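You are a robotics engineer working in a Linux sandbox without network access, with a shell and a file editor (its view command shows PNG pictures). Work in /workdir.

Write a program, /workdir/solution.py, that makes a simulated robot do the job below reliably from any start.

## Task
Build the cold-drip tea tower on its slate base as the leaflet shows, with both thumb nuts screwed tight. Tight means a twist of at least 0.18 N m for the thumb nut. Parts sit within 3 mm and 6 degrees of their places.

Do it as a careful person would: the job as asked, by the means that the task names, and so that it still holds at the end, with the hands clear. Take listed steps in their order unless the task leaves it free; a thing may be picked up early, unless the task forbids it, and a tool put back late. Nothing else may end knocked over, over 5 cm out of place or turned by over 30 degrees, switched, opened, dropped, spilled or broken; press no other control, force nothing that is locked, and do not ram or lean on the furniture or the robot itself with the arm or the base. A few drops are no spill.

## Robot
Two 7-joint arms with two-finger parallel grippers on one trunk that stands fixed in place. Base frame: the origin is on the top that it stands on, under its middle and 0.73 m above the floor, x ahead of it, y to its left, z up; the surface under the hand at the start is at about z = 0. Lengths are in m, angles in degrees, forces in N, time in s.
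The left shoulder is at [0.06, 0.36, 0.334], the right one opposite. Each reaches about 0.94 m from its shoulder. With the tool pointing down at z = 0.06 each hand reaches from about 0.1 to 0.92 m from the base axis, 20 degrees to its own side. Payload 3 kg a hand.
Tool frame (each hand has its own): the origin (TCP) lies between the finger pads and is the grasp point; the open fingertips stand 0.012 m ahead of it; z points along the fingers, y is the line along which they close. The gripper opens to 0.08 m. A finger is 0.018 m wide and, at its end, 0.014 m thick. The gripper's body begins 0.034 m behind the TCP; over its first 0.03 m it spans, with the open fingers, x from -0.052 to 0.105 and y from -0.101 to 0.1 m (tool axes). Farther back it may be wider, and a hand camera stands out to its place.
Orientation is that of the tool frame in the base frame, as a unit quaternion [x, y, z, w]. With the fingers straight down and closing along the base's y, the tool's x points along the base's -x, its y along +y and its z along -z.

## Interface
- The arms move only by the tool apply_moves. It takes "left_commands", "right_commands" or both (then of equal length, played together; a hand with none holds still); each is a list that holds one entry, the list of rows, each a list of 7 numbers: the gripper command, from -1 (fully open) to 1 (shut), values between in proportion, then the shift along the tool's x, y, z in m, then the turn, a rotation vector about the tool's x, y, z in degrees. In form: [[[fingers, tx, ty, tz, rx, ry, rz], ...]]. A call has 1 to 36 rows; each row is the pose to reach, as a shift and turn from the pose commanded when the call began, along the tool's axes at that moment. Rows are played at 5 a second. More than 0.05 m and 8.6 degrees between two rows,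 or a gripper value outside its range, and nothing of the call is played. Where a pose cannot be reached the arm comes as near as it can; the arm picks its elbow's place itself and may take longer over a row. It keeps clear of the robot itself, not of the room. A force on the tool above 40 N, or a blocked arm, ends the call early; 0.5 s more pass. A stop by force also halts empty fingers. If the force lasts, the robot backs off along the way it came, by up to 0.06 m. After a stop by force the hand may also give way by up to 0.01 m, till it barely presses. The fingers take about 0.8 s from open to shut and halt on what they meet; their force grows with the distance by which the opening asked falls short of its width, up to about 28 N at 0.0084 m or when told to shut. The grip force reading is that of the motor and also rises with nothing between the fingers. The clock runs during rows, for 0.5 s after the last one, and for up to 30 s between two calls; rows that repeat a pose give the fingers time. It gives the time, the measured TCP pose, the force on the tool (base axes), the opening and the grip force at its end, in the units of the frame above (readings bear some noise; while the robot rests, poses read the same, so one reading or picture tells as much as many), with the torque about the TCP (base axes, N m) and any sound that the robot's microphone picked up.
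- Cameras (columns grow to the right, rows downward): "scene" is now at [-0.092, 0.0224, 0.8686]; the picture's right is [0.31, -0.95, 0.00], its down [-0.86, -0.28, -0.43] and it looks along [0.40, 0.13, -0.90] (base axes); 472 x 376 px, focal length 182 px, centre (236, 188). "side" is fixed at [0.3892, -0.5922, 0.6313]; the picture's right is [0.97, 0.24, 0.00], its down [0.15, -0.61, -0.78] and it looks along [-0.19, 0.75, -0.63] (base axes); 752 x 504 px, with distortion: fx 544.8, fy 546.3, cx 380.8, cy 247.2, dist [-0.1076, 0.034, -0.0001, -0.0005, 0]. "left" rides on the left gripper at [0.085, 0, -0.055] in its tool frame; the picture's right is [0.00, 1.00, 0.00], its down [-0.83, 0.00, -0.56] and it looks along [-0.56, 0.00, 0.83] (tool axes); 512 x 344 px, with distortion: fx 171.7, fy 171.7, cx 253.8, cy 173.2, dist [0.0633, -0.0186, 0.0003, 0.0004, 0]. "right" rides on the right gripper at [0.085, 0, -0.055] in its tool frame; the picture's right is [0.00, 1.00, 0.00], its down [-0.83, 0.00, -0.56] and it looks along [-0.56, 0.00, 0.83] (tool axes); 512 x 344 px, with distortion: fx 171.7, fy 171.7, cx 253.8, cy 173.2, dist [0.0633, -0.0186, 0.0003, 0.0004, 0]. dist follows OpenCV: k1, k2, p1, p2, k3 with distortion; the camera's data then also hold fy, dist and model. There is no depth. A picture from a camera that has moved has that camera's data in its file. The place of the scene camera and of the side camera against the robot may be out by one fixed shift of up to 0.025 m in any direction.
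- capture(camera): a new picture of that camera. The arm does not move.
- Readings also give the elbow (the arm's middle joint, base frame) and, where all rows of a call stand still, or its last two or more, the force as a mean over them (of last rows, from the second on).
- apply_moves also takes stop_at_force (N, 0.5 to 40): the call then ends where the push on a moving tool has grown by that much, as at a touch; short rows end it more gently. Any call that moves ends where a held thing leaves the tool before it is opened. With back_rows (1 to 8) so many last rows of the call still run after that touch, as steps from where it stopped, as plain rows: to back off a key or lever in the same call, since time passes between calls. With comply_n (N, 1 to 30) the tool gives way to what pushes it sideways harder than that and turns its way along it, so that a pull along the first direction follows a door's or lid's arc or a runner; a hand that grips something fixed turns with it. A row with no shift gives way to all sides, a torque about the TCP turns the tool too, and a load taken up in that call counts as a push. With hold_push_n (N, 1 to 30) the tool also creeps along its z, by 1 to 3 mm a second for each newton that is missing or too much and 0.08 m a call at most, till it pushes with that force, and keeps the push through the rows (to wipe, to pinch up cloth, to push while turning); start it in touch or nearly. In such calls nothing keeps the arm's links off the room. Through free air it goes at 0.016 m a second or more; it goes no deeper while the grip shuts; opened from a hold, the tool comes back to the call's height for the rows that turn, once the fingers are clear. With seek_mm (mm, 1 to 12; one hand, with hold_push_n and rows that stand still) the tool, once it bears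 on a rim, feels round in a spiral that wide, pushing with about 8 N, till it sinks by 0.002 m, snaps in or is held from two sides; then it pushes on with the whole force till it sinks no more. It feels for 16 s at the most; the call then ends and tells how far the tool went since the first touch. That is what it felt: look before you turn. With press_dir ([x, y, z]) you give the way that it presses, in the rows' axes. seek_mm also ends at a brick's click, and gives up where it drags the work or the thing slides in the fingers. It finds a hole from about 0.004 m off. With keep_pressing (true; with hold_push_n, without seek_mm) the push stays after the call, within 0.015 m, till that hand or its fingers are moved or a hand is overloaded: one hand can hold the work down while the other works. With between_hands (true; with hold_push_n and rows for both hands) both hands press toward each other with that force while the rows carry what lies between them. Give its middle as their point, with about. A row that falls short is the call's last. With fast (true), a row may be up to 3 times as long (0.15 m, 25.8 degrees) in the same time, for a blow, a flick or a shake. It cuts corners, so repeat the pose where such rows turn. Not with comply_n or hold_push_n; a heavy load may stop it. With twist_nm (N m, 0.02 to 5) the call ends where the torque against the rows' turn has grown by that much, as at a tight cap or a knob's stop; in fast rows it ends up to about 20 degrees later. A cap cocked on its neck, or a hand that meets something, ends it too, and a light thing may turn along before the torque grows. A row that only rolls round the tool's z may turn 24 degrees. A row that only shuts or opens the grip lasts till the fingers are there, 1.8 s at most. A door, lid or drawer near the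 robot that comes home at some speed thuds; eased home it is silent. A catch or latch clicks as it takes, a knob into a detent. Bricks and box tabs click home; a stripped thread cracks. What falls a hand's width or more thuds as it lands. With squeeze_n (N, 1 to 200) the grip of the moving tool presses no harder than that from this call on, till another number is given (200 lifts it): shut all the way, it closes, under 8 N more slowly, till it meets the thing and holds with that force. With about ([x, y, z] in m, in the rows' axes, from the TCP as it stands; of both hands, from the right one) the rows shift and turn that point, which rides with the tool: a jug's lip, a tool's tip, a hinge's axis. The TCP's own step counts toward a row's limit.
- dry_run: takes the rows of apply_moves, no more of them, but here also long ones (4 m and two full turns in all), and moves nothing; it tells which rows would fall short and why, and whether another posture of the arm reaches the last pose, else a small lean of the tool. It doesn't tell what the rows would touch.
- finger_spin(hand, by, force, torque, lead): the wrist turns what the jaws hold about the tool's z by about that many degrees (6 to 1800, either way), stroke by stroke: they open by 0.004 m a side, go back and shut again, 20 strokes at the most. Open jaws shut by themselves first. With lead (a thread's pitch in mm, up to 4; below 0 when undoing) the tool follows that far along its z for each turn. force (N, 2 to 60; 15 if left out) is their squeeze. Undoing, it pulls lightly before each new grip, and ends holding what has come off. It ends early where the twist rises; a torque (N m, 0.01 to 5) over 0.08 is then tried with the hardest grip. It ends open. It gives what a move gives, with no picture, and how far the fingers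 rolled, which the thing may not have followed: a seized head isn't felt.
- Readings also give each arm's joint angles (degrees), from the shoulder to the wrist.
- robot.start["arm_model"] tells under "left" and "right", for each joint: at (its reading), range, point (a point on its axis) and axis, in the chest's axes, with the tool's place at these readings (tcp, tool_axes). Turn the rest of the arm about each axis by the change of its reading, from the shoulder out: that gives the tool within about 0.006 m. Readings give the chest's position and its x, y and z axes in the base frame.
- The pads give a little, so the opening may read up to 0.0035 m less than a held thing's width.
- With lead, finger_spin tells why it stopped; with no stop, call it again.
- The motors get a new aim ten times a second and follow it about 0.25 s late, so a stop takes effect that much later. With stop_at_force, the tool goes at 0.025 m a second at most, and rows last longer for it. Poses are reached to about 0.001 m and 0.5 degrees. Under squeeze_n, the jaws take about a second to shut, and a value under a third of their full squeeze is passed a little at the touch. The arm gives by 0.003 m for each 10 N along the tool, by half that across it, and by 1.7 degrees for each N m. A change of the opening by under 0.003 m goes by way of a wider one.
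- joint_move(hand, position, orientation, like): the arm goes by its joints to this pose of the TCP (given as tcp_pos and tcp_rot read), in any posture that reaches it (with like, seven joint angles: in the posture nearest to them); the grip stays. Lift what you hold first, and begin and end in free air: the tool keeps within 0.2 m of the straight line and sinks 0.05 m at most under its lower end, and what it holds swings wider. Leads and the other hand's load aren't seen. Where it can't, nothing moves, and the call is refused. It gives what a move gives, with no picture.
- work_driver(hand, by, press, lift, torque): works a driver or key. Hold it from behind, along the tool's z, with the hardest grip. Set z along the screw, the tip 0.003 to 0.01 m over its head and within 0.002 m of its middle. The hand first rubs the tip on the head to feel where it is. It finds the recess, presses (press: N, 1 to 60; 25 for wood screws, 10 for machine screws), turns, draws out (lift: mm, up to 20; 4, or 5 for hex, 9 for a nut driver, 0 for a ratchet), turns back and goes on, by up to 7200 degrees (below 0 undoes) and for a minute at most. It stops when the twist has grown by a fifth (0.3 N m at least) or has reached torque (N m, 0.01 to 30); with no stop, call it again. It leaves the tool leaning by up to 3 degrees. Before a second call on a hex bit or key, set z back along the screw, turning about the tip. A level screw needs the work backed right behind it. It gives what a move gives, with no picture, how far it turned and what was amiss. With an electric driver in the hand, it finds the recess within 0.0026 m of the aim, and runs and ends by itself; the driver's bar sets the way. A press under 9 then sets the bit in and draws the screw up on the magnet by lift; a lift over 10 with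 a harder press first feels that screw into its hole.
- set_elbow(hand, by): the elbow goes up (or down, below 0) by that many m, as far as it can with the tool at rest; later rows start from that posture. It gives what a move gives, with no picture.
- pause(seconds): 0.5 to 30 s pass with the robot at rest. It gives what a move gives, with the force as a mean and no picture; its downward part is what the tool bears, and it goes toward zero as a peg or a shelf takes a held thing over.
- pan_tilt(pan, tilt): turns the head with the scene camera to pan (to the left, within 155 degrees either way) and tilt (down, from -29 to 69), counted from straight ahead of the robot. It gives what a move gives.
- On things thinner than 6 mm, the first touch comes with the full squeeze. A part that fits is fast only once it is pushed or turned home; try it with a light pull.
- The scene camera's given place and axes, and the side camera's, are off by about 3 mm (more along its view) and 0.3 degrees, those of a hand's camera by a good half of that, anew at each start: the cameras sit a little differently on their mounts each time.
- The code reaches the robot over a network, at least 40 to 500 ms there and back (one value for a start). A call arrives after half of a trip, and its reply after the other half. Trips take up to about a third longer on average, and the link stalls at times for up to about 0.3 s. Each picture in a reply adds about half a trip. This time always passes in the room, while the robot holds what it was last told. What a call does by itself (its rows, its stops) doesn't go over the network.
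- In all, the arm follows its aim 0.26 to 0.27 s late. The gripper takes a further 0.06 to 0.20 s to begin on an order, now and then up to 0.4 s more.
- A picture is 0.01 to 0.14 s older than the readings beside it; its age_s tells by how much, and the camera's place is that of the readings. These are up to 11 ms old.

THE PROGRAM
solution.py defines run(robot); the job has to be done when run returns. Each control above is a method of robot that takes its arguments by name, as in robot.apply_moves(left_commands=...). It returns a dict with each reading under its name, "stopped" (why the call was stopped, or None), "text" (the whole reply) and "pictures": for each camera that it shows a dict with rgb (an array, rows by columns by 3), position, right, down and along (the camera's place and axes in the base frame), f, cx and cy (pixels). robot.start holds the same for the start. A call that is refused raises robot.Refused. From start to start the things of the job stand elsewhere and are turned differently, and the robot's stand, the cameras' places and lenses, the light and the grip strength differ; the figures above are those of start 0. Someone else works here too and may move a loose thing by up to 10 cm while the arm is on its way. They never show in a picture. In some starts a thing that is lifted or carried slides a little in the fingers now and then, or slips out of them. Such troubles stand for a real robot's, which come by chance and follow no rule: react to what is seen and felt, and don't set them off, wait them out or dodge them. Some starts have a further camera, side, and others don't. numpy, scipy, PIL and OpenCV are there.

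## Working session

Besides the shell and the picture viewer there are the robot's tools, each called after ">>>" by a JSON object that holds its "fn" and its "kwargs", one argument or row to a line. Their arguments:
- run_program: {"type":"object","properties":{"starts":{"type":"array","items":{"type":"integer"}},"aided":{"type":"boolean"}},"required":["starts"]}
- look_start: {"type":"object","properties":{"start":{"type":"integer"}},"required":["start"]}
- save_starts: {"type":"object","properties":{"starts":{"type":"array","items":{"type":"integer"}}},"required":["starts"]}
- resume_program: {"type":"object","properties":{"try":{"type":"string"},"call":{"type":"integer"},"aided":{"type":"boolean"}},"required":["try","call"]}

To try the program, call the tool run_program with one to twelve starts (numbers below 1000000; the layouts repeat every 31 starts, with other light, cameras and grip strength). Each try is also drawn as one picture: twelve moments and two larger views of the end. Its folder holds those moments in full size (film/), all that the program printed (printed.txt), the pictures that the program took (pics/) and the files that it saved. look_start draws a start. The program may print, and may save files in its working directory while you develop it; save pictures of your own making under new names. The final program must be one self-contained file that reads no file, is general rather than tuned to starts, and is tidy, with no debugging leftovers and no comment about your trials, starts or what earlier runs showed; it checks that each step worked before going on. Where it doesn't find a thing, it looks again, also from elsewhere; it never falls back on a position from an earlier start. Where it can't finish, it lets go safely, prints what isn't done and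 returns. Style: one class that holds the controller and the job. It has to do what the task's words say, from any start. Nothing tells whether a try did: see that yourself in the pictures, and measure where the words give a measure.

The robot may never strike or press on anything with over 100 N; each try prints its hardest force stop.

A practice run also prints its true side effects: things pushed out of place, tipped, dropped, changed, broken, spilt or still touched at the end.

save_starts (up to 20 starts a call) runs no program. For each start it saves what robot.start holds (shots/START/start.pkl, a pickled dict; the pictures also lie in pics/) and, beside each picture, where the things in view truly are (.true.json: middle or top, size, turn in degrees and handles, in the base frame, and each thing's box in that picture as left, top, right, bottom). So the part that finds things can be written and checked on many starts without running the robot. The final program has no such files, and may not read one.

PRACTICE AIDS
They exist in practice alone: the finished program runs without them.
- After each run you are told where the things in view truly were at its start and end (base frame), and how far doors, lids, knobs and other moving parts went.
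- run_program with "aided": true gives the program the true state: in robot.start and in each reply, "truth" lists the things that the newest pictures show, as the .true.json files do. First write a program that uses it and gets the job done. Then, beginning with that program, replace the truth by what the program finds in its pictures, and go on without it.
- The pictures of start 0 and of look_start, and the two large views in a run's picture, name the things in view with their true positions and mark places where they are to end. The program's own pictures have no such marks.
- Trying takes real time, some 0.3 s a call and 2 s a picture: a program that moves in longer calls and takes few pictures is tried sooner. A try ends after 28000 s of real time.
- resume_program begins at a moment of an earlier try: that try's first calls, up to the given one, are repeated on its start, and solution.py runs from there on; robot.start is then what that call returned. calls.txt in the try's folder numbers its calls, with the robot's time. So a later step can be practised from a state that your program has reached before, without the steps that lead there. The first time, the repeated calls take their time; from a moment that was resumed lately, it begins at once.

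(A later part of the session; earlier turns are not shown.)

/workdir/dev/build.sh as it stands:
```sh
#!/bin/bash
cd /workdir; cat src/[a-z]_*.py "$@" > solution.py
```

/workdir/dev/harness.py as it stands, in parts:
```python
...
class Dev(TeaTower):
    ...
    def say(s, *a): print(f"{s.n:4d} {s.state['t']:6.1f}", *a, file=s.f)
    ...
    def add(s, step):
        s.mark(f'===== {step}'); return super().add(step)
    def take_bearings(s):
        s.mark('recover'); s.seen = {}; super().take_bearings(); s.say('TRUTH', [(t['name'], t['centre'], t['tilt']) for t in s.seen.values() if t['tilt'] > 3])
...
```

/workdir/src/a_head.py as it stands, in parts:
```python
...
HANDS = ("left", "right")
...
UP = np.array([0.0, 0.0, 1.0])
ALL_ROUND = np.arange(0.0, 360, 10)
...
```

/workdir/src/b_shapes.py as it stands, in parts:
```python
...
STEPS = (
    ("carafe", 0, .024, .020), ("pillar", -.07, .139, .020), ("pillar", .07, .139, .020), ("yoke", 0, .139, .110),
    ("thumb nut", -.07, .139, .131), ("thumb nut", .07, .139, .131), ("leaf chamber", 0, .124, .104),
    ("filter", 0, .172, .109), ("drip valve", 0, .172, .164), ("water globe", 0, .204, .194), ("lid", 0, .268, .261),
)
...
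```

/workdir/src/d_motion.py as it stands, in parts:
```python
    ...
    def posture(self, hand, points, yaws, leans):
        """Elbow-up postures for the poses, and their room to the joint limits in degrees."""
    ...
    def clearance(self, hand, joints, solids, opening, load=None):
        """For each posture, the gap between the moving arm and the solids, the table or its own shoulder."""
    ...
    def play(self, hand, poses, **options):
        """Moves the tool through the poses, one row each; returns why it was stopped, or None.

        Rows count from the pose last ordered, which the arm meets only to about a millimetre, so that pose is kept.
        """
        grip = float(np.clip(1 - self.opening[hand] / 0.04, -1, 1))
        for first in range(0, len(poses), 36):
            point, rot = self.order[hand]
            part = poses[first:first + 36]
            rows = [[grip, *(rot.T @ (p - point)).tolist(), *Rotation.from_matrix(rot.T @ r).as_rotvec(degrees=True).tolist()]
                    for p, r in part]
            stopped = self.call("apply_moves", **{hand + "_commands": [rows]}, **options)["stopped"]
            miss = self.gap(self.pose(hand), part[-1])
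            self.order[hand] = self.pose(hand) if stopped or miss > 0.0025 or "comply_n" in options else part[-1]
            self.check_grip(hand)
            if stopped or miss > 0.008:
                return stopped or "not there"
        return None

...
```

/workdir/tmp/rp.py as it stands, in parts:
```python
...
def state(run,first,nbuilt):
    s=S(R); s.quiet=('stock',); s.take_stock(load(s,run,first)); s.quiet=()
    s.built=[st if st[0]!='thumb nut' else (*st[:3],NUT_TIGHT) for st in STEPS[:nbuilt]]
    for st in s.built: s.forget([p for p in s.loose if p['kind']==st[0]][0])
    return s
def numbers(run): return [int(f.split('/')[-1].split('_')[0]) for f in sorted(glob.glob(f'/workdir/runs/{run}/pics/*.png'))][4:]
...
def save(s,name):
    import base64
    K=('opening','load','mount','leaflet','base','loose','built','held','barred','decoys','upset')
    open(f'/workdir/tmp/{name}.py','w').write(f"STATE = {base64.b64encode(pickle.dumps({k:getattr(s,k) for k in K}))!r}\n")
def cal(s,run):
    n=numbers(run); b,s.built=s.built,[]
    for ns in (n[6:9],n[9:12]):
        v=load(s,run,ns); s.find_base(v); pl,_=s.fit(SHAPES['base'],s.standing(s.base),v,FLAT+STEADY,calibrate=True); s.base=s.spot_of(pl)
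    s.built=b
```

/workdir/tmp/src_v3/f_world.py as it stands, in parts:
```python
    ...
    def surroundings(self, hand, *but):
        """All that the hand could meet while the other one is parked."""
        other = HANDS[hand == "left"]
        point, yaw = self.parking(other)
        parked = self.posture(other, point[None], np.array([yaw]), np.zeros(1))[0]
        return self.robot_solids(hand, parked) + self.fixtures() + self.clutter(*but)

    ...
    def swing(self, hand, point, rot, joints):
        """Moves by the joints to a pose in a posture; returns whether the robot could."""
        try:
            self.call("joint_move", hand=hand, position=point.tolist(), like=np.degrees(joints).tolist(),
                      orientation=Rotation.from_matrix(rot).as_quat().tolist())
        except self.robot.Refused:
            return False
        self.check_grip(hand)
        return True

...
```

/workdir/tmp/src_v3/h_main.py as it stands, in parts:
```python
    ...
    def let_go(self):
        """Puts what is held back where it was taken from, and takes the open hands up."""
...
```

>>> {"fn": "run_program", "kwargs": {
  "starts": [1062,1063,1064,1065,1066,1070,1071,1072,1073,1074,1077,1085]
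}}

```text
start 1062: the program ran to its end; ended at 1284 s after 475 calls; force stops 0; side effects: none; picture: runs/060_start1062/film.png
truly, at the start (base frame, m): slate base middle [0.293, 0.034, 0.07], turned -178.0 degrees; carafe middle [0.327, 0.173, 0.04], turned 154.0 degrees; pillar middle [0.47, 0.094, 0.045], turned -178.0 degrees; pillar middle [0.125, 0.018, 0.045], turned 172.0 degrees; yoke middle [0.453, 0.308, 0.007], turned -96.0 degrees; leaf chamber middle [0.124, 0.151, 0.034], turned -109.0 degrees; filter middle [0.213, 0.237, 0.039], turned 165.0 degrees; drip valve middle [0.311, -0.154, 0.02], turned -176.0 degrees; water globe middle [0.486, -0.2, 0.037], turned -96.0 degrees; globe lid middle [0.304, -0.312, 0.014], turned 11.0 degrees; thumb nut middle [0.216, 0.317, 0.011], turned -77.0 degrees; thumb nut middle [0.447, 0.048, 0.011], turned 73.0 degrees; leaflet middle [0.645, 0.081, 0.133], turned -89.0 degrees
truly, at the end (base frame, m): slate base middle [0.292, 0.036, 0.07], turned 180.0 degrees; carafe middle [0.292, 0.036, 0.06], turned 125.0 degrees; pillar middle [0.363, 0.036, 0.065], turned -136.0 degrees; pillar middle [0.222, 0.036, 0.065], turned -178.0 degrees; yoke middle [0.292, 0.035, 0.117], turned 179.0 degrees; leaf chamber middle [0.292, 0.035, 0.138], turned -158.0 degrees; filter middle [0.291, 0.035, 0.148], turned 85.0 degrees; drip valve middle [0.292, 0.035, 0.184], turned -167.0 degrees; water globe middle [0.293, 0.036, 0.231], turned -56.0 degrees; globe lid middle [0.292, 0.037, 0.274], turned 41.0 degrees; thumb nut middle [0.362, 0.035, 0.134], turned -124.0 degrees; thumb nut middle [0.222, 0.036, 0.134], turned 13.0 degrees
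The tower is built and both thumb nuts are tight.

start 1063: the program ran to its end; ended at 1269 s after 492 calls; force stops 0; side effects: none; picture: runs/060_start1063/film.png
truly, at the start (base frame, m): slate base middle [0.254, 0.013, 0.07], turned -110.0 degrees; carafe middle [0.264, 0.285, 0.04], turned 86.0 degrees; pillar middle [0.384, 0.121, 0.045], turned 123.0 degrees; pillar middle [0.156, -0.22, 0.045], turned -177.0 degrees; yoke middle [0.478, 0.166, 0.007], turned -90.0 degrees; leaf chamber middle [0.141, 0.191, 0.034], turned -75.0 degrees; filter middle [0.458, -0.11, 0.039], turned -139.0 degrees; drip valve middle [0.361, -0.204, 0.02], turned -38.0 degrees; water globe middle [0.456, 0.015, 0.037], turned -24.0 degrees; globe lid middle [0.314, -0.35, 0.014], turned 60.0 degrees; thumb nut middle [0.238, 0.163, 0.011], turned -21.0 degrees; thumb nut middle [0.24, -0.139, 0.011], turned -175.0 degrees; leaflet middle [0.636, -0.023, 0.133], turned -92.0 degrees
truly, at the end (base frame, m): slate base middle [0.253, 0.015, 0.07], turned -112.0 degrees; carafe middle [0.254, 0.015, 0.06], turned -15.0 degrees; pillar middle [0.279, 0.08, 0.065], turned 138.0 degrees; pillar middle [0.228, -0.05, 0.065], turned -164.0 degrees; yoke middle [0.253, 0.015, 0.117], turned -111.0 degrees; leaf chamber middle [0.253, 0.016, 0.138], turned -130.0 degrees; filter middle [0.252, 0.017, 0.148], turned -108.0 degrees; drip valve middle [0.253, 0.015, 0.184], turned -40.0 degrees; water globe middle [0.253, 0.016, 0.231], turned -5.0 degrees; globe lid middle [0.252, 0.016, 0.274], turned 178.0 degrees; thumb nut middle [0.279, 0.08, 0.134], turned 137.0 degrees; thumb nut middle [0.228, -0.05, 0.134], turned -145.0 degrees
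The tower is built and both thumb nuts are tight.

start 1064: the program ran to its end; ended at 1263 s after 478 calls; force stops 0; side effects: none; picture: runs/060_start1064/film.png
truly, at the start (base frame, m): slate base middle [0.215, 0.076, 0.07], turned 108.0 degrees; carafe middle [0.21, 0.345, 0.04], turned 107.0 degrees; pillar middle [0.272, -0.074, 0.045], turned -137.0 degrees; pillar middle [0.225, -0.137, 0.045], turned -34.0 degrees; yoke middle [0.427, 0.197, 0.007], turned -90.0 degrees; leaf chamber middle [-0.012, 0.197, 0.034], turned -91.0 degrees; filter middle [0.206, -0.244, 0.039], turned -90.0 degrees; drip valve middle [0.416, 0.048, 0.02], turned 18.0 degrees; water globe middle [0.356, -0.228, 0.037], turned -61.0 degrees; globe lid middle [0.089, -0.171, 0.014], turned 56.0 degrees; thumb nut middle [0.313, 0.255, 0.011], turned 108.0 degrees; thumb nut middle [0.442, -0.092, 0.011], turned -22.0 degrees; leaflet middle [0.594, -0.062, 0.133], turned -88.0 degrees
truly, at the end (base frame, m): slate base middle [0.213, 0.074, 0.07], turned 105.0 degrees; carafe middle [0.213, 0.073, 0.06], turned 92.0 degrees; pillar middle [0.232, 0.007, 0.065], turned -100.0 degrees; pillar middle [0.194, 0.142, 0.065], turned 23.0 degrees; yoke middle [0.213, 0.074, 0.117], turned -75.0 degrees; leaf chamber middle [0.213, 0.074, 0.138], turned -86.0 degrees; filter middle [0.214, 0.075, 0.148], turned -155.0 degrees; drip valve middle [0.212, 0.075, 0.184], turned 63.0 degrees; water globe middle [0.213, 0.075, 0.231], turned -72.0 degrees; globe lid middle [0.213, 0.074, 0.274], turned -39.0 degrees; thumb nut middle [0.194, 0.142, 0.134], turned 96.0 degrees; thumb nut middle [0.231, 0.007, 0.134], turned 25.0 degrees
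The tower is built and both thumb nuts are tight.

start 1065: the program ran to its end; ended at 1117 s after 476 calls; force stops 0; side effects: none; picture: runs/060_start1065/film.png
truly, at the start (base frame, m): slate base middle [0.325, -0.07, 0.07], turned -90.0 degrees; carafe middle [0.197, -0.171, 0.04], turned 108.0 degrees; pillar middle [0.316, 0.272, 0.045], turned 153.0 degrees; pillar middle [0.447, -0.197, 0.045], turned -86.0 degrees; yoke middle [0.473, 0.236, 0.007], turned -93.0 degrees; leaf chamber middle [0.112, 0.127, 0.034], turned -43.0 degrees; filter middle [0.298, -0.31, 0.039], turned -72.0 degrees; drip valve middle [0.073, -0.18, 0.02], turned -21.0 degrees; water globe middle [0.484, -0.061, 0.037], turned 88.0 degrees; globe lid middle [0.4, -0.404, 0.014], turned -143.0 degrees; thumb nut middle [0.442, 0.042, 0.011], turned 64.0 degrees; thumb nut middle [0.351, -0.221, 0.011], turned 53.0 degrees; leaflet middle [0.643, -0.094, 0.133], turned -90.0 degrees
truly, at the end (base frame, m): slate base middle [0.324, -0.068, 0.07], turned -91.0 degrees; carafe middle [0.325, -0.067, 0.06], turned 177.0 degrees; pillar middle [0.326, 0.003, 0.065], turned 163.0 degrees; pillar middle [0.323, -0.138, 0.065], turned -128.0 degrees; yoke middle [0.324, -0.068, 0.117], turned -92.0 degrees; leaf chamber middle [0.325, -0.068, 0.138], turned -76.0 degrees; filter middle [0.325, -0.069, 0.148], turned -44.0 degrees; drip valve middle [0.325, -0.067, 0.184], turned -123.0 degrees; water globe middle [0.324, -0.068, 0.231], turned 97.0 degrees; globe lid middle [0.324, -0.069, 0.274], turned -84.0 degrees; thumb nut middle [0.325, 0.002, 0.134], turned 26.0 degrees; thumb nut middle [0.322, -0.138, 0.134], turned 82.0 degrees
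The tower is built and both thumb nuts are tight.

start 1066: the program ran to its end; ended at 1204 s after 457 calls; force stops 0; side effects: none; picture: runs/060_start1066/film.png
truly, at the start (base frame, m): slate base middle [0.383, -0.011, 0.07], turned -178.0 degrees; carafe middle [0.122, 0.162, 0.04], turned 110.0 degrees; pillar middle [0.323, -0.166, 0.045], turned 10.0 degrees; pillar middle [0.115, -0.231, 0.045], turned -81.0 degrees; yoke middle [0.493, 0.224, 0.007], turned -92.0 degrees; leaf chamber middle [0.373, 0.295, 0.034], turned 85.0 degrees; filter middle [0.449, -0.327, 0.039], turned -83.0 degrees; drip valve middle [0.232, -0.23, 0.02], turned -25.0 degrees; water globe middle [0.41, -0.151, 0.037], turned -173.0 degrees; globe lid middle [0.341, -0.305, 0.014], turned -175.0 degrees; thumb nut middle [0.371, 0.189, 0.011], turned 160.0 degrees; thumb nut middle [0.491, -0.144, 0.011], turned -104.0 degrees; leaflet middle [0.651, 0.015, 0.133], turned -90.0 degrees
truly, at the end (base frame, m): slate base middle [0.381, -0.012, 0.07], turned -180.0 degrees; carafe middle [0.38, -0.011, 0.06], turned 81.0 degrees; pillar middle [0.312, -0.012, 0.065], turned 15.0 degrees; pillar middle [0.452, -0.011, 0.065], turned -142.0 degrees; yoke middle [0.381, -0.011, 0.117], turned -180.0 degrees; leaf chamber middle [0.381, -0.012, 0.138], turned 56.0 degrees; filter middle [0.381, -0.011, 0.148], turned -30.0 degrees; drip valve middle [0.38, -0.012, 0.184], turned 34.0 degrees; water globe middle [0.38, -0.012, 0.231], turned 167.0 degrees; globe lid middle [0.38, -0.011, 0.274], turned -154.0 degrees; thumb nut middle [0.311, -0.012, 0.134], turned 103.0 degrees; thumb nut middle [0.451, -0.011, 0.134], turned -80.0 degrees
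The tower is built and both thumb nuts are tight.

start 1070: the program ran to its end; ended at 1238 s after 498 calls; force stops 0; side effects: none; picture: runs/060_start1070/film.png
truly, at the start (base frame, m): slate base middle [0.355, 0.117, 0.07], turned -89.0 degrees; carafe middle [0.257, 0.326, 0.04], turned -117.0 degrees; pillar middle [0.5, 0.136, 0.045], turned -104.0 degrees; pillar middle [0.145, 0.062, 0.045], turned 84.0 degrees; yoke middle [0.413, 0.466, 0.007], turned 135.0 degrees; leaf chamber middle [0.195, 0.128, 0.034], turned -10.0 degrees; filter middle [0.216, -0.16, 0.039], turned 10.0 degrees; drip valve middle [0.119, -0.122, 0.02], turned 112.0 degrees; water globe middle [0.476, 0.029, 0.037], turned -102.0 degrees; globe lid middle [0.387, -0.182, 0.014], turned -75.0 degrees; thumb nut middle [0.497, 0.246, 0.011], turned -132.0 degrees; thumb nut middle [0.176, -0.004, 0.011], turned -49.0 degrees; leaflet middle [0.64, 0.055, 0.133], turned -92.0 degrees
truly, at the end (base frame, m): slate base middle [0.354, 0.117, 0.07], turned -92.0 degrees; carafe middle [0.354, 0.116, 0.06], turned 101.0 degrees; pillar middle [0.353, 0.047, 0.065], turned -36.0 degrees; pillar middle [0.357, 0.186, 0.065], turned 103.0 degrees; yoke middle [0.354, 0.116, 0.117], turned 88.0 degrees; leaf chamber middle [0.355, 0.117, 0.138], turned 10.0 degrees; filter middle [0.355, 0.118, 0.148], turned 38.0 degrees; drip valve middle [0.355, 0.116, 0.184], turned 90.0 degrees; water globe middle [0.355, 0.117, 0.231], turned 177.0 degrees; globe lid middle [0.354, 0.117, 0.274], turned -56.0 degrees; thumb nut middle [0.356, 0.187, 0.134], turned -109.0 degrees; thumb nut middle [0.352, 0.047, 0.134], turned 20.0 degrees
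The tower is built and both thumb nuts are tight.

start 1071: the program ran to its end; ended at 2698 s after 889 calls; force stops 0; side effects: none; picture: runs/060_start1071/film.png
truly, at the start (base frame, m): slate base middle [0.237, 0.088, 0.07], turned 20.0 degrees; carafe middle [0.428, 0.016, 0.04], turned 125.0 degrees; pillar middle [0.07, 0.139, 0.045], turned -151.0 degrees; pillar middle [0.369, 0.236, 0.045], turned 36.0 degrees; yoke middle [0.407, 0.373, 0.007], turned -141.0 degrees; leaf chamber middle [0.201, 0.457, 0.034], turned -75.0 degrees; filter middle [0.478, -0.16, 0.039], turned 107.0 degrees; drip valve middle [0.15, -0.109, 0.02], turned 118.0 degrees; water globe middle [0.346, -0.151, 0.037], turned -79.0 degrees; globe lid middle [0.257, -0.249, 0.014], turned 162.0 degrees; thumb nut middle [0.247, 0.256, 0.011], turned -103.0 degrees; thumb nut middle [0.221, -0.053, 0.011], turned -85.0 degrees; leaflet middle [0.643, 0.082, 0.133], turned -91.0 degrees
truly, at the end (base frame, m): slate base middle [0.235, 0.086, 0.07], turned 18.0 degrees; carafe middle [0.236, 0.086, 0.06], turned 143.0 degrees; pillar middle [0.168, 0.065, 0.065], turned -132.0 degrees; pillar middle [0.302, 0.107, 0.065], turned -31.0 degrees; yoke middle [0.235, 0.086, 0.117], turned -162.0 degrees; leaf chamber middle [0.235, 0.086, 0.138], turned -54.0 degrees; filter middle [0.235, 0.087, 0.148], turned 145.0 degrees; drip valve middle [0.056, -0.24, 0.02], turned -170.0 degrees; water globe middle [0.346, -0.151, 0.037], turned -79.0 degrees; globe lid middle [0.257, -0.249, 0.014], turned 162.0 degrees; thumb nut middle [0.302, 0.107, 0.134], turned 157.0 degrees; thumb nut middle [0.169, 0.065, 0.134], turned -114.0 degrees
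Setback: the yoke slipped out of the fingers
Setback: the drip valve slipped out of the fingers
Setback: the drip valve seems to lie out of reach
Setback: the right hand did not get through
Setback: the drip valve seems to lie out of reach
Setback: the right hand did not get through
Setback: the drip valve seems to lie out of reach
Setback: the right hand did not get through
Setback: the drip valve seems to lie out of reach
Setback: the drip valve seems to lie out of reach
Setback: the drip valve seems to lie out of reach
Not done: fit the drip valve, fit the water globe, fit the lid

start 1072: the program ran to its end; ended at 1333 s after 542 calls; force stops 0; side effects: none; picture: runs/060_start1072/film.png
truly, at the start (base frame, m): slate base middle [0.408, 0.146, 0.07], turned -170.0 degrees; carafe middle [0.367, 0.328, 0.04], turned -66.0 degrees; pillar middle [0.267, 0.294, 0.045], turned 167.0 degrees; pillar middle [0.579, -0.098, 0.045], turned 116.0 degrees; yoke middle [0.473, 0.499, 0.007], turned -102.0 degrees; leaf chamber middle [0.129, 0.528, 0.034], turned -5.0 degrees; filter middle [0.246, -0.123, 0.039], turned 64.0 degrees; drip valve middle [0.241, 0.017, 0.02], turned 1.0 degrees; water globe middle [0.344, -0.087, 0.037], turned -100.0 degrees; globe lid middle [0.493, -0.058, 0.014], turned 49.0 degrees; thumb nut middle [0.312, 0.472, 0.011], turned 87.0 degrees; thumb nut middle [0.237, 0.104, 0.011], turned -30.0 degrees; leaflet middle [0.649, 0.173, 0.133], turned -91.0 degrees
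truly, at the end (base frame, m): slate base middle [0.406, 0.145, 0.07], turned -171.0 degrees; carafe middle [0.407, 0.145, 0.06], turned -76.0 degrees; pillar middle [0.337, 0.134, 0.065], turned 66.0 degrees; pillar middle [0.475, 0.156, 0.065], turned 55.0 degrees; yoke middle [0.406, 0.146, 0.117], turned 9.0 degrees; leaf chamber middle [0.406, 0.145, 0.138], turned -16.0 degrees; filter middle [0.406, 0.146, 0.148], turned 63.0 degrees; drip valve middle [0.406, 0.146, 0.184], turned -29.0 degrees; water globe middle [0.407, 0.146, 0.231], turned -70.0 degrees; globe lid middle [0.407, 0.146, 0.274], turned 78.0 degrees; thumb nut middle [0.475, 0.157, 0.134], turned 15.0 degrees; thumb nut middle [0.337, 0.134, 0.134], turned -42.0 degrees
The tower is built and both thumb nuts are tight.

start 1073: the program ran to its end; ended at 1624 s after 562 calls; force stops 0; side effects: none; picture: runs/060_start1073/film.png
truly, at the start (base frame, m): slate base middle [0.325, 0.073, 0.07], turned -177.0 degrees; carafe middle [0.313, 0.212, 0.04], turned 18.0 degrees; pillar middle [0.18, 0.26, 0.045], turned -153.0 degrees; pillar middle [0.11, 0.046, 0.045], turned 36.0 degrees; yoke middle [0.468, 0.382, 0.007], turned 67.0 degrees; leaf chamber middle [0.269, 0.481, 0.034], turned 16.0 degrees; filter middle [0.297, -0.303, 0.039], turned 172.0 degrees; drip valve middle [0.159, -0.189, 0.02], turned 114.0 degrees; water globe middle [0.463, -0.226, 0.037], turned 170.0 degrees; globe lid middle [0.239, -0.075, 0.014], turned -132.0 degrees; thumb nut middle [0.082, 0.129, 0.011], turned 118.0 degrees; thumb nut middle [0.181, 0.017, 0.011], turned -44.0 degrees; leaflet middle [0.597, 0.055, 0.133], turned -88.0 degrees
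truly, at the end (base frame, m): slate base middle [0.323, 0.071, 0.07], turned -179.0 degrees; carafe middle [0.323, 0.07, 0.06], turned 19.0 degrees; pillar middle [0.393, 0.073, 0.065], turned -134.0 degrees; pillar middle [0.252, 0.07, 0.065], turned 16.0 degrees; yoke middle [0.322, 0.071, 0.117], turned -179.0 degrees; leaf chamber middle [0.322, 0.07, 0.138], turned 18.0 degrees; filter middle [0.321, 0.071, 0.148], turned -148.0 degrees; drip valve middle [0.322, 0.071, 0.184], turned 86.0 degrees; water globe middle [0.322, 0.071, 0.231], turned -149.0 degrees; globe lid middle [0.321, 0.07, 0.274], turned -123.0 degrees; thumb nut middle [0.393, 0.072, 0.134], turned 133.0 degrees; thumb nut middle [0.253, 0.07, 0.134], turned -42.0 degrees
Setback: the drip valve slipped out of the fingers
The tower is built and both thumb nuts are tight.

start 1074: the program ran to its end; ended at 1398 s after 598 calls; force stops 0; side effects: none; picture: runs/060_start1074/film.png
truly, at the start (base frame, m): slate base middle [0.325, 0.18, 0.07], turned -90.0 degrees; carafe middle [0.13, 0.131, 0.04], turned -162.0 degrees; pillar middle [0.145, 0.464, 0.045], turned -71.0 degrees; pillar middle [0.245, 0.025, 0.045], turned 155.0 degrees; yoke middle [0.426, 0.442, 0.007], turned -117.0 degrees; leaf chamber middle [0.168, 0.251, 0.034], turned -3.0 degrees; filter middle [0.191, -0.092, 0.039], turned -116.0 degrees; drip valve middle [0.441, 0.214, 0.02], turned -70.0 degrees; water globe middle [0.331, -0.08, 0.037], turned -143.0 degrees; globe lid middle [0.462, 0.046, 0.014], turned 30.0 degrees; thumb nut middle [0.22, 0.167, 0.011], turned 82.0 degrees; thumb nut middle [0.456, -0.059, 0.011], turned -18.0 degrees; leaflet middle [0.626,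 0.218, 0.133], turned -86.0 degrees
truly, at the end (base frame, m): slate base middle [0.324, 0.179, 0.07], turned -91.0 degrees; carafe middle [0.325, 0.18, 0.06], turned 157.0 degrees; pillar middle [0.325, 0.249, 0.065], turned -136.0 degrees; pillar middle [0.323, 0.11, 0.065], turned -176.0 degrees; yoke middle [0.325, 0.179, 0.117], turned 89.0 degrees; leaf chamber middle [0.325, 0.18, 0.138], turned -73.0 degrees; filter middle [0.325, 0.18, 0.148], turned -58.0 degrees; drip valve middle [0.324, 0.179, 0.184], turned 29.0 degrees; water globe middle [0.324, 0.18, 0.231], turned -134.0 degrees; globe lid middle [0.325, 0.18, 0.274], turned 59.0 degrees; thumb nut middle [0.323, 0.109, 0.134], turned 133.0 degrees; thumb nut middle [0.326, 0.249, 0.134], turned -14.0 degrees
The tower is built and both thumb nuts are tight.

start 1077: the program ran to its end; ended at 1297 s after 542 calls; force stops 0; side effects: none; picture: runs/060_start1077/film.png
truly, at the start (base frame, m): slate base middle [0.281, -0.098, 0.07], turned 125.0 degrees; carafe middle [0.109, 0.231, 0.04], turned -33.0 degrees; pillar middle [0.182, 0.12, 0.045], turned 78.0 degrees; pillar middle [0.45, -0.219, 0.045], turned -69.0 degrees; yoke middle [0.453, 0.182, 0.007], turned -107.0 degrees; leaf chamber middle [0.37, 0.335, 0.034], turned 110.0 degrees; filter middle [0.229, -0.333, 0.039], turned 101.0 degrees; drip valve middle [0.485, -0.104, 0.02], turned -98.0 degrees; water globe middle [0.32, -0.31, 0.037], turned 163.0 degrees; globe lid middle [0.435, -0.362, 0.014], turned -87.0 degrees; thumb nut middle [0.256, 0.291, 0.011], turned 15.0 degrees; thumb nut middle [0.516, -0.293, 0.011], turned -102.0 degrees; leaflet middle [0.633, -0.029, 0.133],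 turned -90.0 degrees
truly, at the end (base frame, m): slate base middle [0.28, -0.097, 0.07], turned 124.0 degrees; carafe middle [0.279, -0.097, 0.06], turned 2.0 degrees; pillar middle [0.24, -0.039, 0.065], turned 121.0 degrees; pillar middle [0.319, -0.155, 0.065], turned -66.0 degrees; yoke middle [0.28, -0.097, 0.117], turned 124.0 degrees; leaf chamber middle [0.279, -0.097, 0.138], turned -125.0 degrees; filter middle [0.278, -0.097, 0.148], turned 174.0 degrees; drip valve middle [0.278, -0.096, 0.184], turned -163.0 degrees; water globe middle [0.279, -0.096, 0.231], turned 158.0 degrees; globe lid middle [0.279, -0.096, 0.274], turned -32.0 degrees; thumb nut middle [0.24, -0.039, 0.134], turned -110.0 degrees; thumb nut middle [0.319, -0.155, 0.134], turned 4.0 degrees
The tower is built and both thumb nuts are tight.

start 1085: the program ran to its end; ended at 1153 s after 537 calls; force stops 0; side effects: none; picture: runs/060_start1085/film.png
truly, at the start (base frame, m): slate base middle [0.312, 0.151, 0.07], turned 3.0 degrees; carafe middle [0.395, 0.427, 0.04], turned 48.0 degrees; pillar middle [0.485, 0.234, 0.045], turned -172.0 degrees; pillar middle [0.32, -0.097, 0.045], turned 85.0 degrees; yoke middle [0.407, 0.312, 0.007], turned -3.0 degrees; leaf chamber middle [0.209, 0.353, 0.034], turned 102.0 degrees; filter middle [0.097, 0.07, 0.039], turned 20.0 degrees; drip valve middle [0.319, -0.002, 0.02], turned 145.0 degrees; water globe middle [0.475, 0.122, 0.037], turned -102.0 degrees; globe lid middle [0.432, -0.155, 0.014], turned 94.0 degrees; thumb nut middle [0.155, 0.198, 0.011], turned 64.0 degrees; thumb nut middle [0.18, -0.154, 0.011], turned -154.0 degrees; leaflet middle [0.645, 0.164, 0.133], turned -92.0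 degrees
truly, at the end (base frame, m): slate base middle [0.312, 0.151, 0.07], turned 4.0 degrees; carafe middle [0.312, 0.15, 0.06], turned 2.0 degrees; pillar middle [0.382, 0.156, 0.065], turned -153.0 degrees; pillar middle [0.241, 0.147, 0.065], turned 49.0 degrees; yoke middle [0.312, 0.151, 0.117], turned 4.0 degrees; leaf chamber middle [0.311, 0.152, 0.138], turned 96.0 degrees; filter middle [0.311, 0.152, 0.148], turned 53.0 degrees; drip valve middle [0.311, 0.151, 0.184], turned 159.0 degrees; water globe middle [0.311, 0.15, 0.231], turned 171.0 degrees; globe lid middle [0.311, 0.152, 0.274], turned 127.0 degrees; thumb nut middle [0.242, 0.147, 0.134], turned 12.0 degrees; thumb nut middle [0.381, 0.155, 0.134], turned -132.0 degrees
The tower is built and both thumb nuts are tight.
```

View /workdir/runs/060_start1071/film.png

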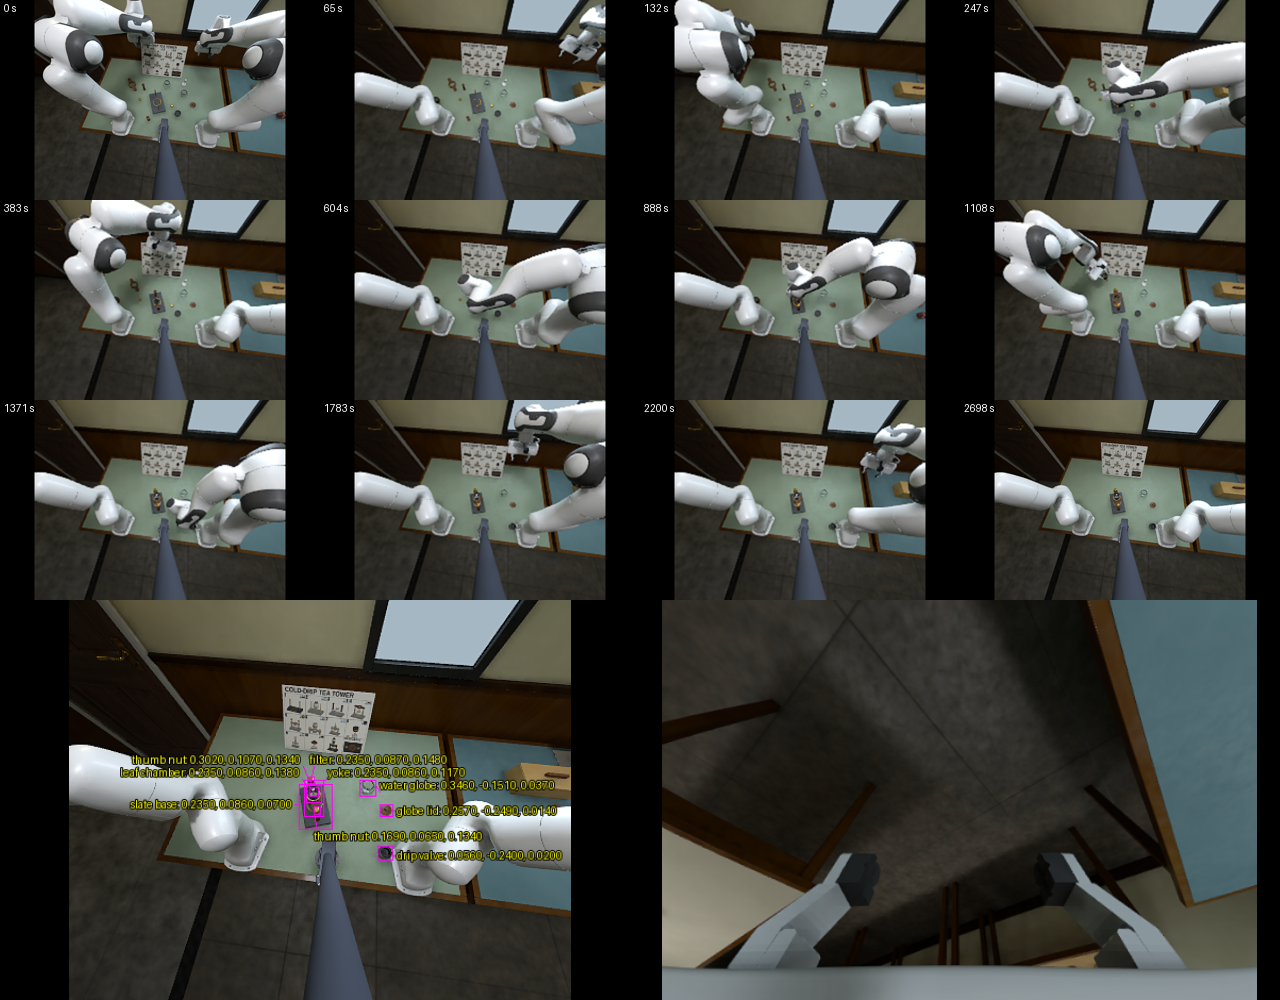

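```bash
cd /workdir/tmp && cat > t23.py <<'E'
from rp import *
run='060_start1071'
s=state(run,numbers(run)[:6],8); s.quiet=('basemet',); cal(s,run)
part=[p for p in s.loose if p['kind']=='drip valve'][0]
part.update(spot=np.array([.056,-.24,0.]),tilt=0,unsure=True); s.upset={'drip valve'}
save(s,'st1071')
for name,z,w,off in (('grip',.036,.0735,0),('tip',.045,0,0)):
  for h in HANDS:
    sol=s.surroundings(h,part)
    for lean in (0,15,-15,25,-25,35,-35,45,-45,55,65,75):
        yaws=ALL_ROUND
        g=np.array([.056,-.24,z])
        pts=np.vstack([np.tile(g+f*UP,(36,1)) for f in np.linspace(0,.1,4)])
        j,room=s.posture(h,pts,np.tile(yaws,4),np.full(144,float(lean)))
        gap=s.clearance(h,j,sol,w).reshape(4,-1)
        room=np.minimum(room,115-np.degrees(j[:,0])).reshape(4,-1)
        m=np.minimum(gap/.015,(room-2)/8).min(0)
        i=np.argsort(-m)[:4]
        if m[i[0]]>-1: print(name,h,lean,[(int(yaws[k]),np.round(gap[::3,k]*1000).astype(int).tolist(),np.round(room[::3,k]).astype(int).tolist()) for k in i if m[k]>-1], np.round(np.degrees(j[i[0]])))
E
OMP_NUM_THREADS=1 python3 t23.py
```

```text
grip left -15 [(270, [-15, 1], [24, 25])] [ 91.  35.  -0. 124.  -0.   5.   1.]
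grip left -25 [(260, [-7, -6], [23, 34]), (250, [-9, 3], [26, 38]), (240, [-11, -2], [30, 41]), (230, [-12, -9], [36, 41])] [ 80.  37.  11. 128.   8. -10. -21.]
grip left -35 [(250, [2, 3], [12, 22]), (240, [-2, -2], [18, 33]), (230, [-10, -10], [27, 45])] [ 56.  46.  35. 130.  15. -21. -50.]
grip left -45 [(240, [-4, -3], [8, 32]), (230, [-10, -10], [19, 48])] [ 33.  64.  57. 129.  22. -25. -87.]
grip right 45 [(60, [-8, -3], [0, 0]), (80, [-10, 6], [2, 0]), (90, [-10, 10], [2, 0]), (50, [-10, -10], [0, 0])] [ 65.  10.  12. 174.  16.  42.   2.]
grip right -45 [(270, [-4, 10], [2, 0]), (240, [-4, -3], [0, 0]), (260, [-4, 6], [2, 0]), (230, [-10, -10], [0, 0])] [  91.   10.   -0.  172.    1.   43. -180.]
grip right 55 [(80, [6, 6], [9, 4]), (70, [2, 2], [8, 4]), (90, [2, 10], [9, 5]), (100, [1, 7], [9, 5])] [ 88.  17.  -1. 165.   7.  53.  -1.]
grip right 65 [(70, [2, 2], [15, 10]), (60, [-4, -4], [14, 8]), (130, [-8, -8], [9, 7]), (50, [-11, -11], [13, 7])] [ 82.  24.  -2. 159.  11.  62.  -1.]
grip right 75 [(70, [-4, 2], [21, 15]), (60, [-4, -4], [21, 14]), (130, [-9, -8], [7, 7]), (50, [-11, -11], [20, 13])] [ 83.  31.  -3. 153.  11.  72.  -2.]
tip left -15 [(270, [-15, 1], [24, 25])] [ 91.  34.  -0. 125.  -0.   6.   1.]
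tip left -25 [(260, [-7, -4], [24, 33]), (250, [-9, 6], [27, 38]), (240, [-11, 6], [31, 40]), (230, [-12, 5], [37, 40])] [ 80.  36.  11. 129.   8.  -9. -21.]
tip left 35 [(60, [-7, -2], [0, 0]), (50, [-7, -2], [0, 0]), (70, [-15, -5], [0, 0])] [  52.   45.   31.  129.  -20.  -14. -209.]
tip left -35 [(250, [2, 6], [13, 24]), (240, [-1, 5], [19, 35]), (230, [-3, 5], [29, 46])] [ 55.  45.  36. 130.  16. -20. -51.]
tip left 45 [(50, [-7, -7], [0, 0]), (40, [-9, -7], [43, 49]), (60, [-11, -7], [2, 1])] [  35.   58.   41.  125.  -45.  -13. -209.]
tip left -45 [(230, [5, 5], [19, 49]), (240, [5, 5], [9, 31]), (220, [-9, 4], [43, 49]), (250, [-14, 6], [1, 8])] [  31.   64.   63.  122.   59.  -14. -129.]
tip left 55 [(40, [-2, 3], [50, 49])] [ 41.  49.  45. 118.  84.  19.  28.]
tip left 65 [(40, [3, 4], [51, 49]), (30, [-13, 4], [54, 53])] [ 42.  48.  39. 118.  93.  33.  19.]
tip left 75 [(40, [4, 4], [50, 49]), (30, [-9, -1], [50, 53])] [ 44.  49.  34. 118.  96.  47.  14.]
tip right 35 [(80, [-7, -3], [0, 0])] [ 14. -45. 106. 174.  68.  67. -39.]
tip right 45 [(70, [-1, 6], [1, 0]), (80, [-2, 6], [1, 0]), (60, [-1, 5], [0, 0]), (50, [0, 5], [-5, 0])] [ 76.   7.   6. 173.  11.  45.   1.]
tip right -45 [(250, [5, 6], [1, 0]), (260, [5, 6], [1, 0]), (240, [5, 5], [0, 0]), (230, [5, 5], [-5, 0])] [  76.    7.    6.  173.   11.   45. -179.]
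tip right 55 [(90, [6, 6], [8, 5]), (80, [6, 6], [8, 4]), (70, [5, 5], [7, 4]), (100, [3, 6], [8, 5])] [ 91.  14.  -0. 166.   1.  55.  -0.]
tip right 65 [(70, [5, 5], [14, 9]), (60, [5, 5], [13, 8]), (130, [4, 5], [8, 7]), (50, [4, 5], [12, 7])] [ 82.  21.  -2. 160.  11.  64.  -1.]
tip right 75 [(60, [5, 5], [20, 14]), (50, [4, 5], [19, 12]), (40, [4, 4], [17, 10]), (70, [1, 5], [21, 15])] [ 78.  29.  -4. 154.  15.  73.  -3.]
```

```bash
cd /workdir && awk '$2>1100 && $2<1400' runs/060_start1071/calls.txt | tr '\n' ';' | sed 's/apply_moves/m/g; s/joint_move/j/g; s/capture/C/g; s/ s / /g'; cat > dev/m_try.py <<'E'
class Main(Dev):
    def call(s, c, **a):
        r = super().call(c, **a)
        if r.get('stopped'): s.say('TEXT', r['stopped'])
        return r
    def main(s):
        s.let_go()
        for _ in range(3):
            try: s.add(STEPS[len(s.built)])
            except RuntimeError as e:
                s.say('SETBACK', e); s.take_bearings()
E
dev/build.sh dev/harness.py dev/m_try.py tmp/st1071.py
```

```text
377 1102.2 m;378 1108.2 m;379 1109.7 j;380 1113.7 m;381 1117.0 m;382 1118.2 m;383 1120.4 m;384 1128.7 m;385 1133.0 m;386 1135.3 j;387 1144.3 m;388 1150.3 m;389 1151.7 j;390 1156.4 j;391 1157.9 j;392 1158.2 C;393 1160.2 m;394 1160.5 C;395 1161.7 m;396 1164.5 m;397 1165.5 m;398 1167.4 m;399 1167.7 C;400 1170.0 m;401 1175.5 m;402 1176.5 j;403 1177.0 C;404 1178.3 m;405 1179.8 m;406 1180.0 C;407 1181.3 m;408 1183.4 m;409 1184.4 m;410 1185.4 m;411 1185.7 C;412 1187.0 m;413 1189.4 m;414 1190.6 m;415 1192.4 m;416 1193.6 m;417 1195.2 m;418 1195.5 C;419 1199.5 m;420 1201.0 j;421 1201.3 C;422 1203.2 m;423 1203.5 C;424 1204.7 m;425 1207.5 m;426 1208.5 m;427 1209.9 m;428 1210.2 C;429 1212.5 m;430 1219.3 m;431 1220.5 j;432 1220.8 C;433 1222.1 m;434 1223.3 m;435 1223.5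 C;436 1225.0 m;437 1227.4 m;438 1230.8 m;439 1232.6 m;440 1233.8 m;441 1235.4 m;442 1243.8 m;443 1251.4 m;444 1253.4 j;445 1255.3 j;446 1263.7 m;447 1271.7 m;448 1273.3 m;449 1275.2 j;450 1277.1 j;451 1277.3 C;452 1279.4 m;453 1279.6 C;454 1280.8 m;455 1283.7 m;456 1284.7 m;457 1286.6 m;458 1286.8 C;459 1289.2 m;460 1292.2 m;461 1293.6 m;462 1295.5 m;463 1301.2 m;464 1303.3 j;465 1303.7 C;466 1307.0 m;467 1308.1 j;468 1308.4 C;469 1313.1 m;470 1315.2 j;471 1315.5 C;472 1319.1 m;473 1320.6 j;474 1320.9 C;475 1329.6 m;476 1333.4 m;477 1336.8 j;478 1338.0 j;479 1339.9 j;480 1348.0 m;481 1352.4 m;482 1354.3 j;483 1356.2 j;484 1356.5 C;485 1360.1 m;486 1361.5 j;487 1361.8 C;488 1365.6 m;489 1366.8 j;490 1370.8 m;491 1371.1 C;492 1373.2 m;493 1381.7 m;494 1389.7 m;495 1390.7 m;496 1392.6 j;497 1394.6 j;
```

```bash
cd /workdir; cmp solution.py tmp/final_4.py; tail -c 300 solution.py | head -c 100; echo; grep -c "class Dev" solution.py; ls runs | tail -3
```

```text
solution.py tmp/final_4.py differ: byte 48810, line 798
sARz/BysCDEm6YRz+8KPXCj1wpdJQojAl0aHVtYiBudXSUR7+x64UeuFHsRz/BysCDEm6YRz+/vnbItDlYdJQoaFhHP7HrhR64Ue
1
060_start1074
060_start1077
060_start1085
```

>>> {"fn": "resume_program", "kwargs": {
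  "try": "060_start1071",
  "call": 487,
  "aided": true
}}

```text
start 1071: the program ran to its end; ended at 1704 s after 113 calls; force stops 0; side effects: none; picture: runs/061_start1071/film.png
truly, at the start (base frame, m): slate base middle [0.237, 0.088, 0.07], turned 20.0 degrees; carafe middle [0.428, 0.016, 0.04], turned 125.0 degrees; pillar middle [0.07, 0.139, 0.045], turned -151.0 degrees; pillar middle [0.369, 0.236, 0.045], turned 36.0 degrees; yoke middle [0.407, 0.373, 0.007], turned -141.0 degrees; leaf chamber middle [0.201, 0.457, 0.034], turned -75.0 degrees; filter middle [0.478, -0.16, 0.039], turned 107.0 degrees; drip valve middle [0.15, -0.109, 0.02], turned 118.0 degrees; water globe middle [0.346, -0.151, 0.037], turned -79.0 degrees; globe lid middle [0.257, -0.249, 0.014], turned 162.0 degrees; thumb nut middle [0.247, 0.256, 0.011], turned -103.0 degrees; thumb nut middle [0.221, -0.053, 0.011], turned -85.0 degrees; leaflet middle [0.643, 0.082, 0.133], turned -91.0 degrees
truly, at the end (base frame, m): slate base middle [0.237, 0.085, 0.07], turned 18.0 degrees; carafe middle [0.237, 0.085, 0.06], turned 143.0 degrees; pillar middle [0.303, 0.106, 0.065], turned -32.0 degrees; yoke middle [0.236, 0.085, 0.117], turned -162.0 degrees; leaf chamber middle [0.236, 0.085, 0.138], turned -54.0 degrees; filter middle [0.236, 0.086, 0.148], turned 144.0 degrees; drip valve middle [0.421, 0.459, 0.02], turned -93.0 degrees; water globe middle [0.346, -0.151, 0.037], turned -79.0 degrees; globe lid middle [0.257, -0.249, 0.014], turned 162.0 degrees; thumb nut middle [0.303, 0.106, 0.134], turned 155.0 degrees; thumb nut middle [0.17, 0.064, 0.134], turned -116.0 degrees; leaflet middle [0.643, 0.082, 0.133], turned -91.0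 degrees
built 8 cpu 12
```

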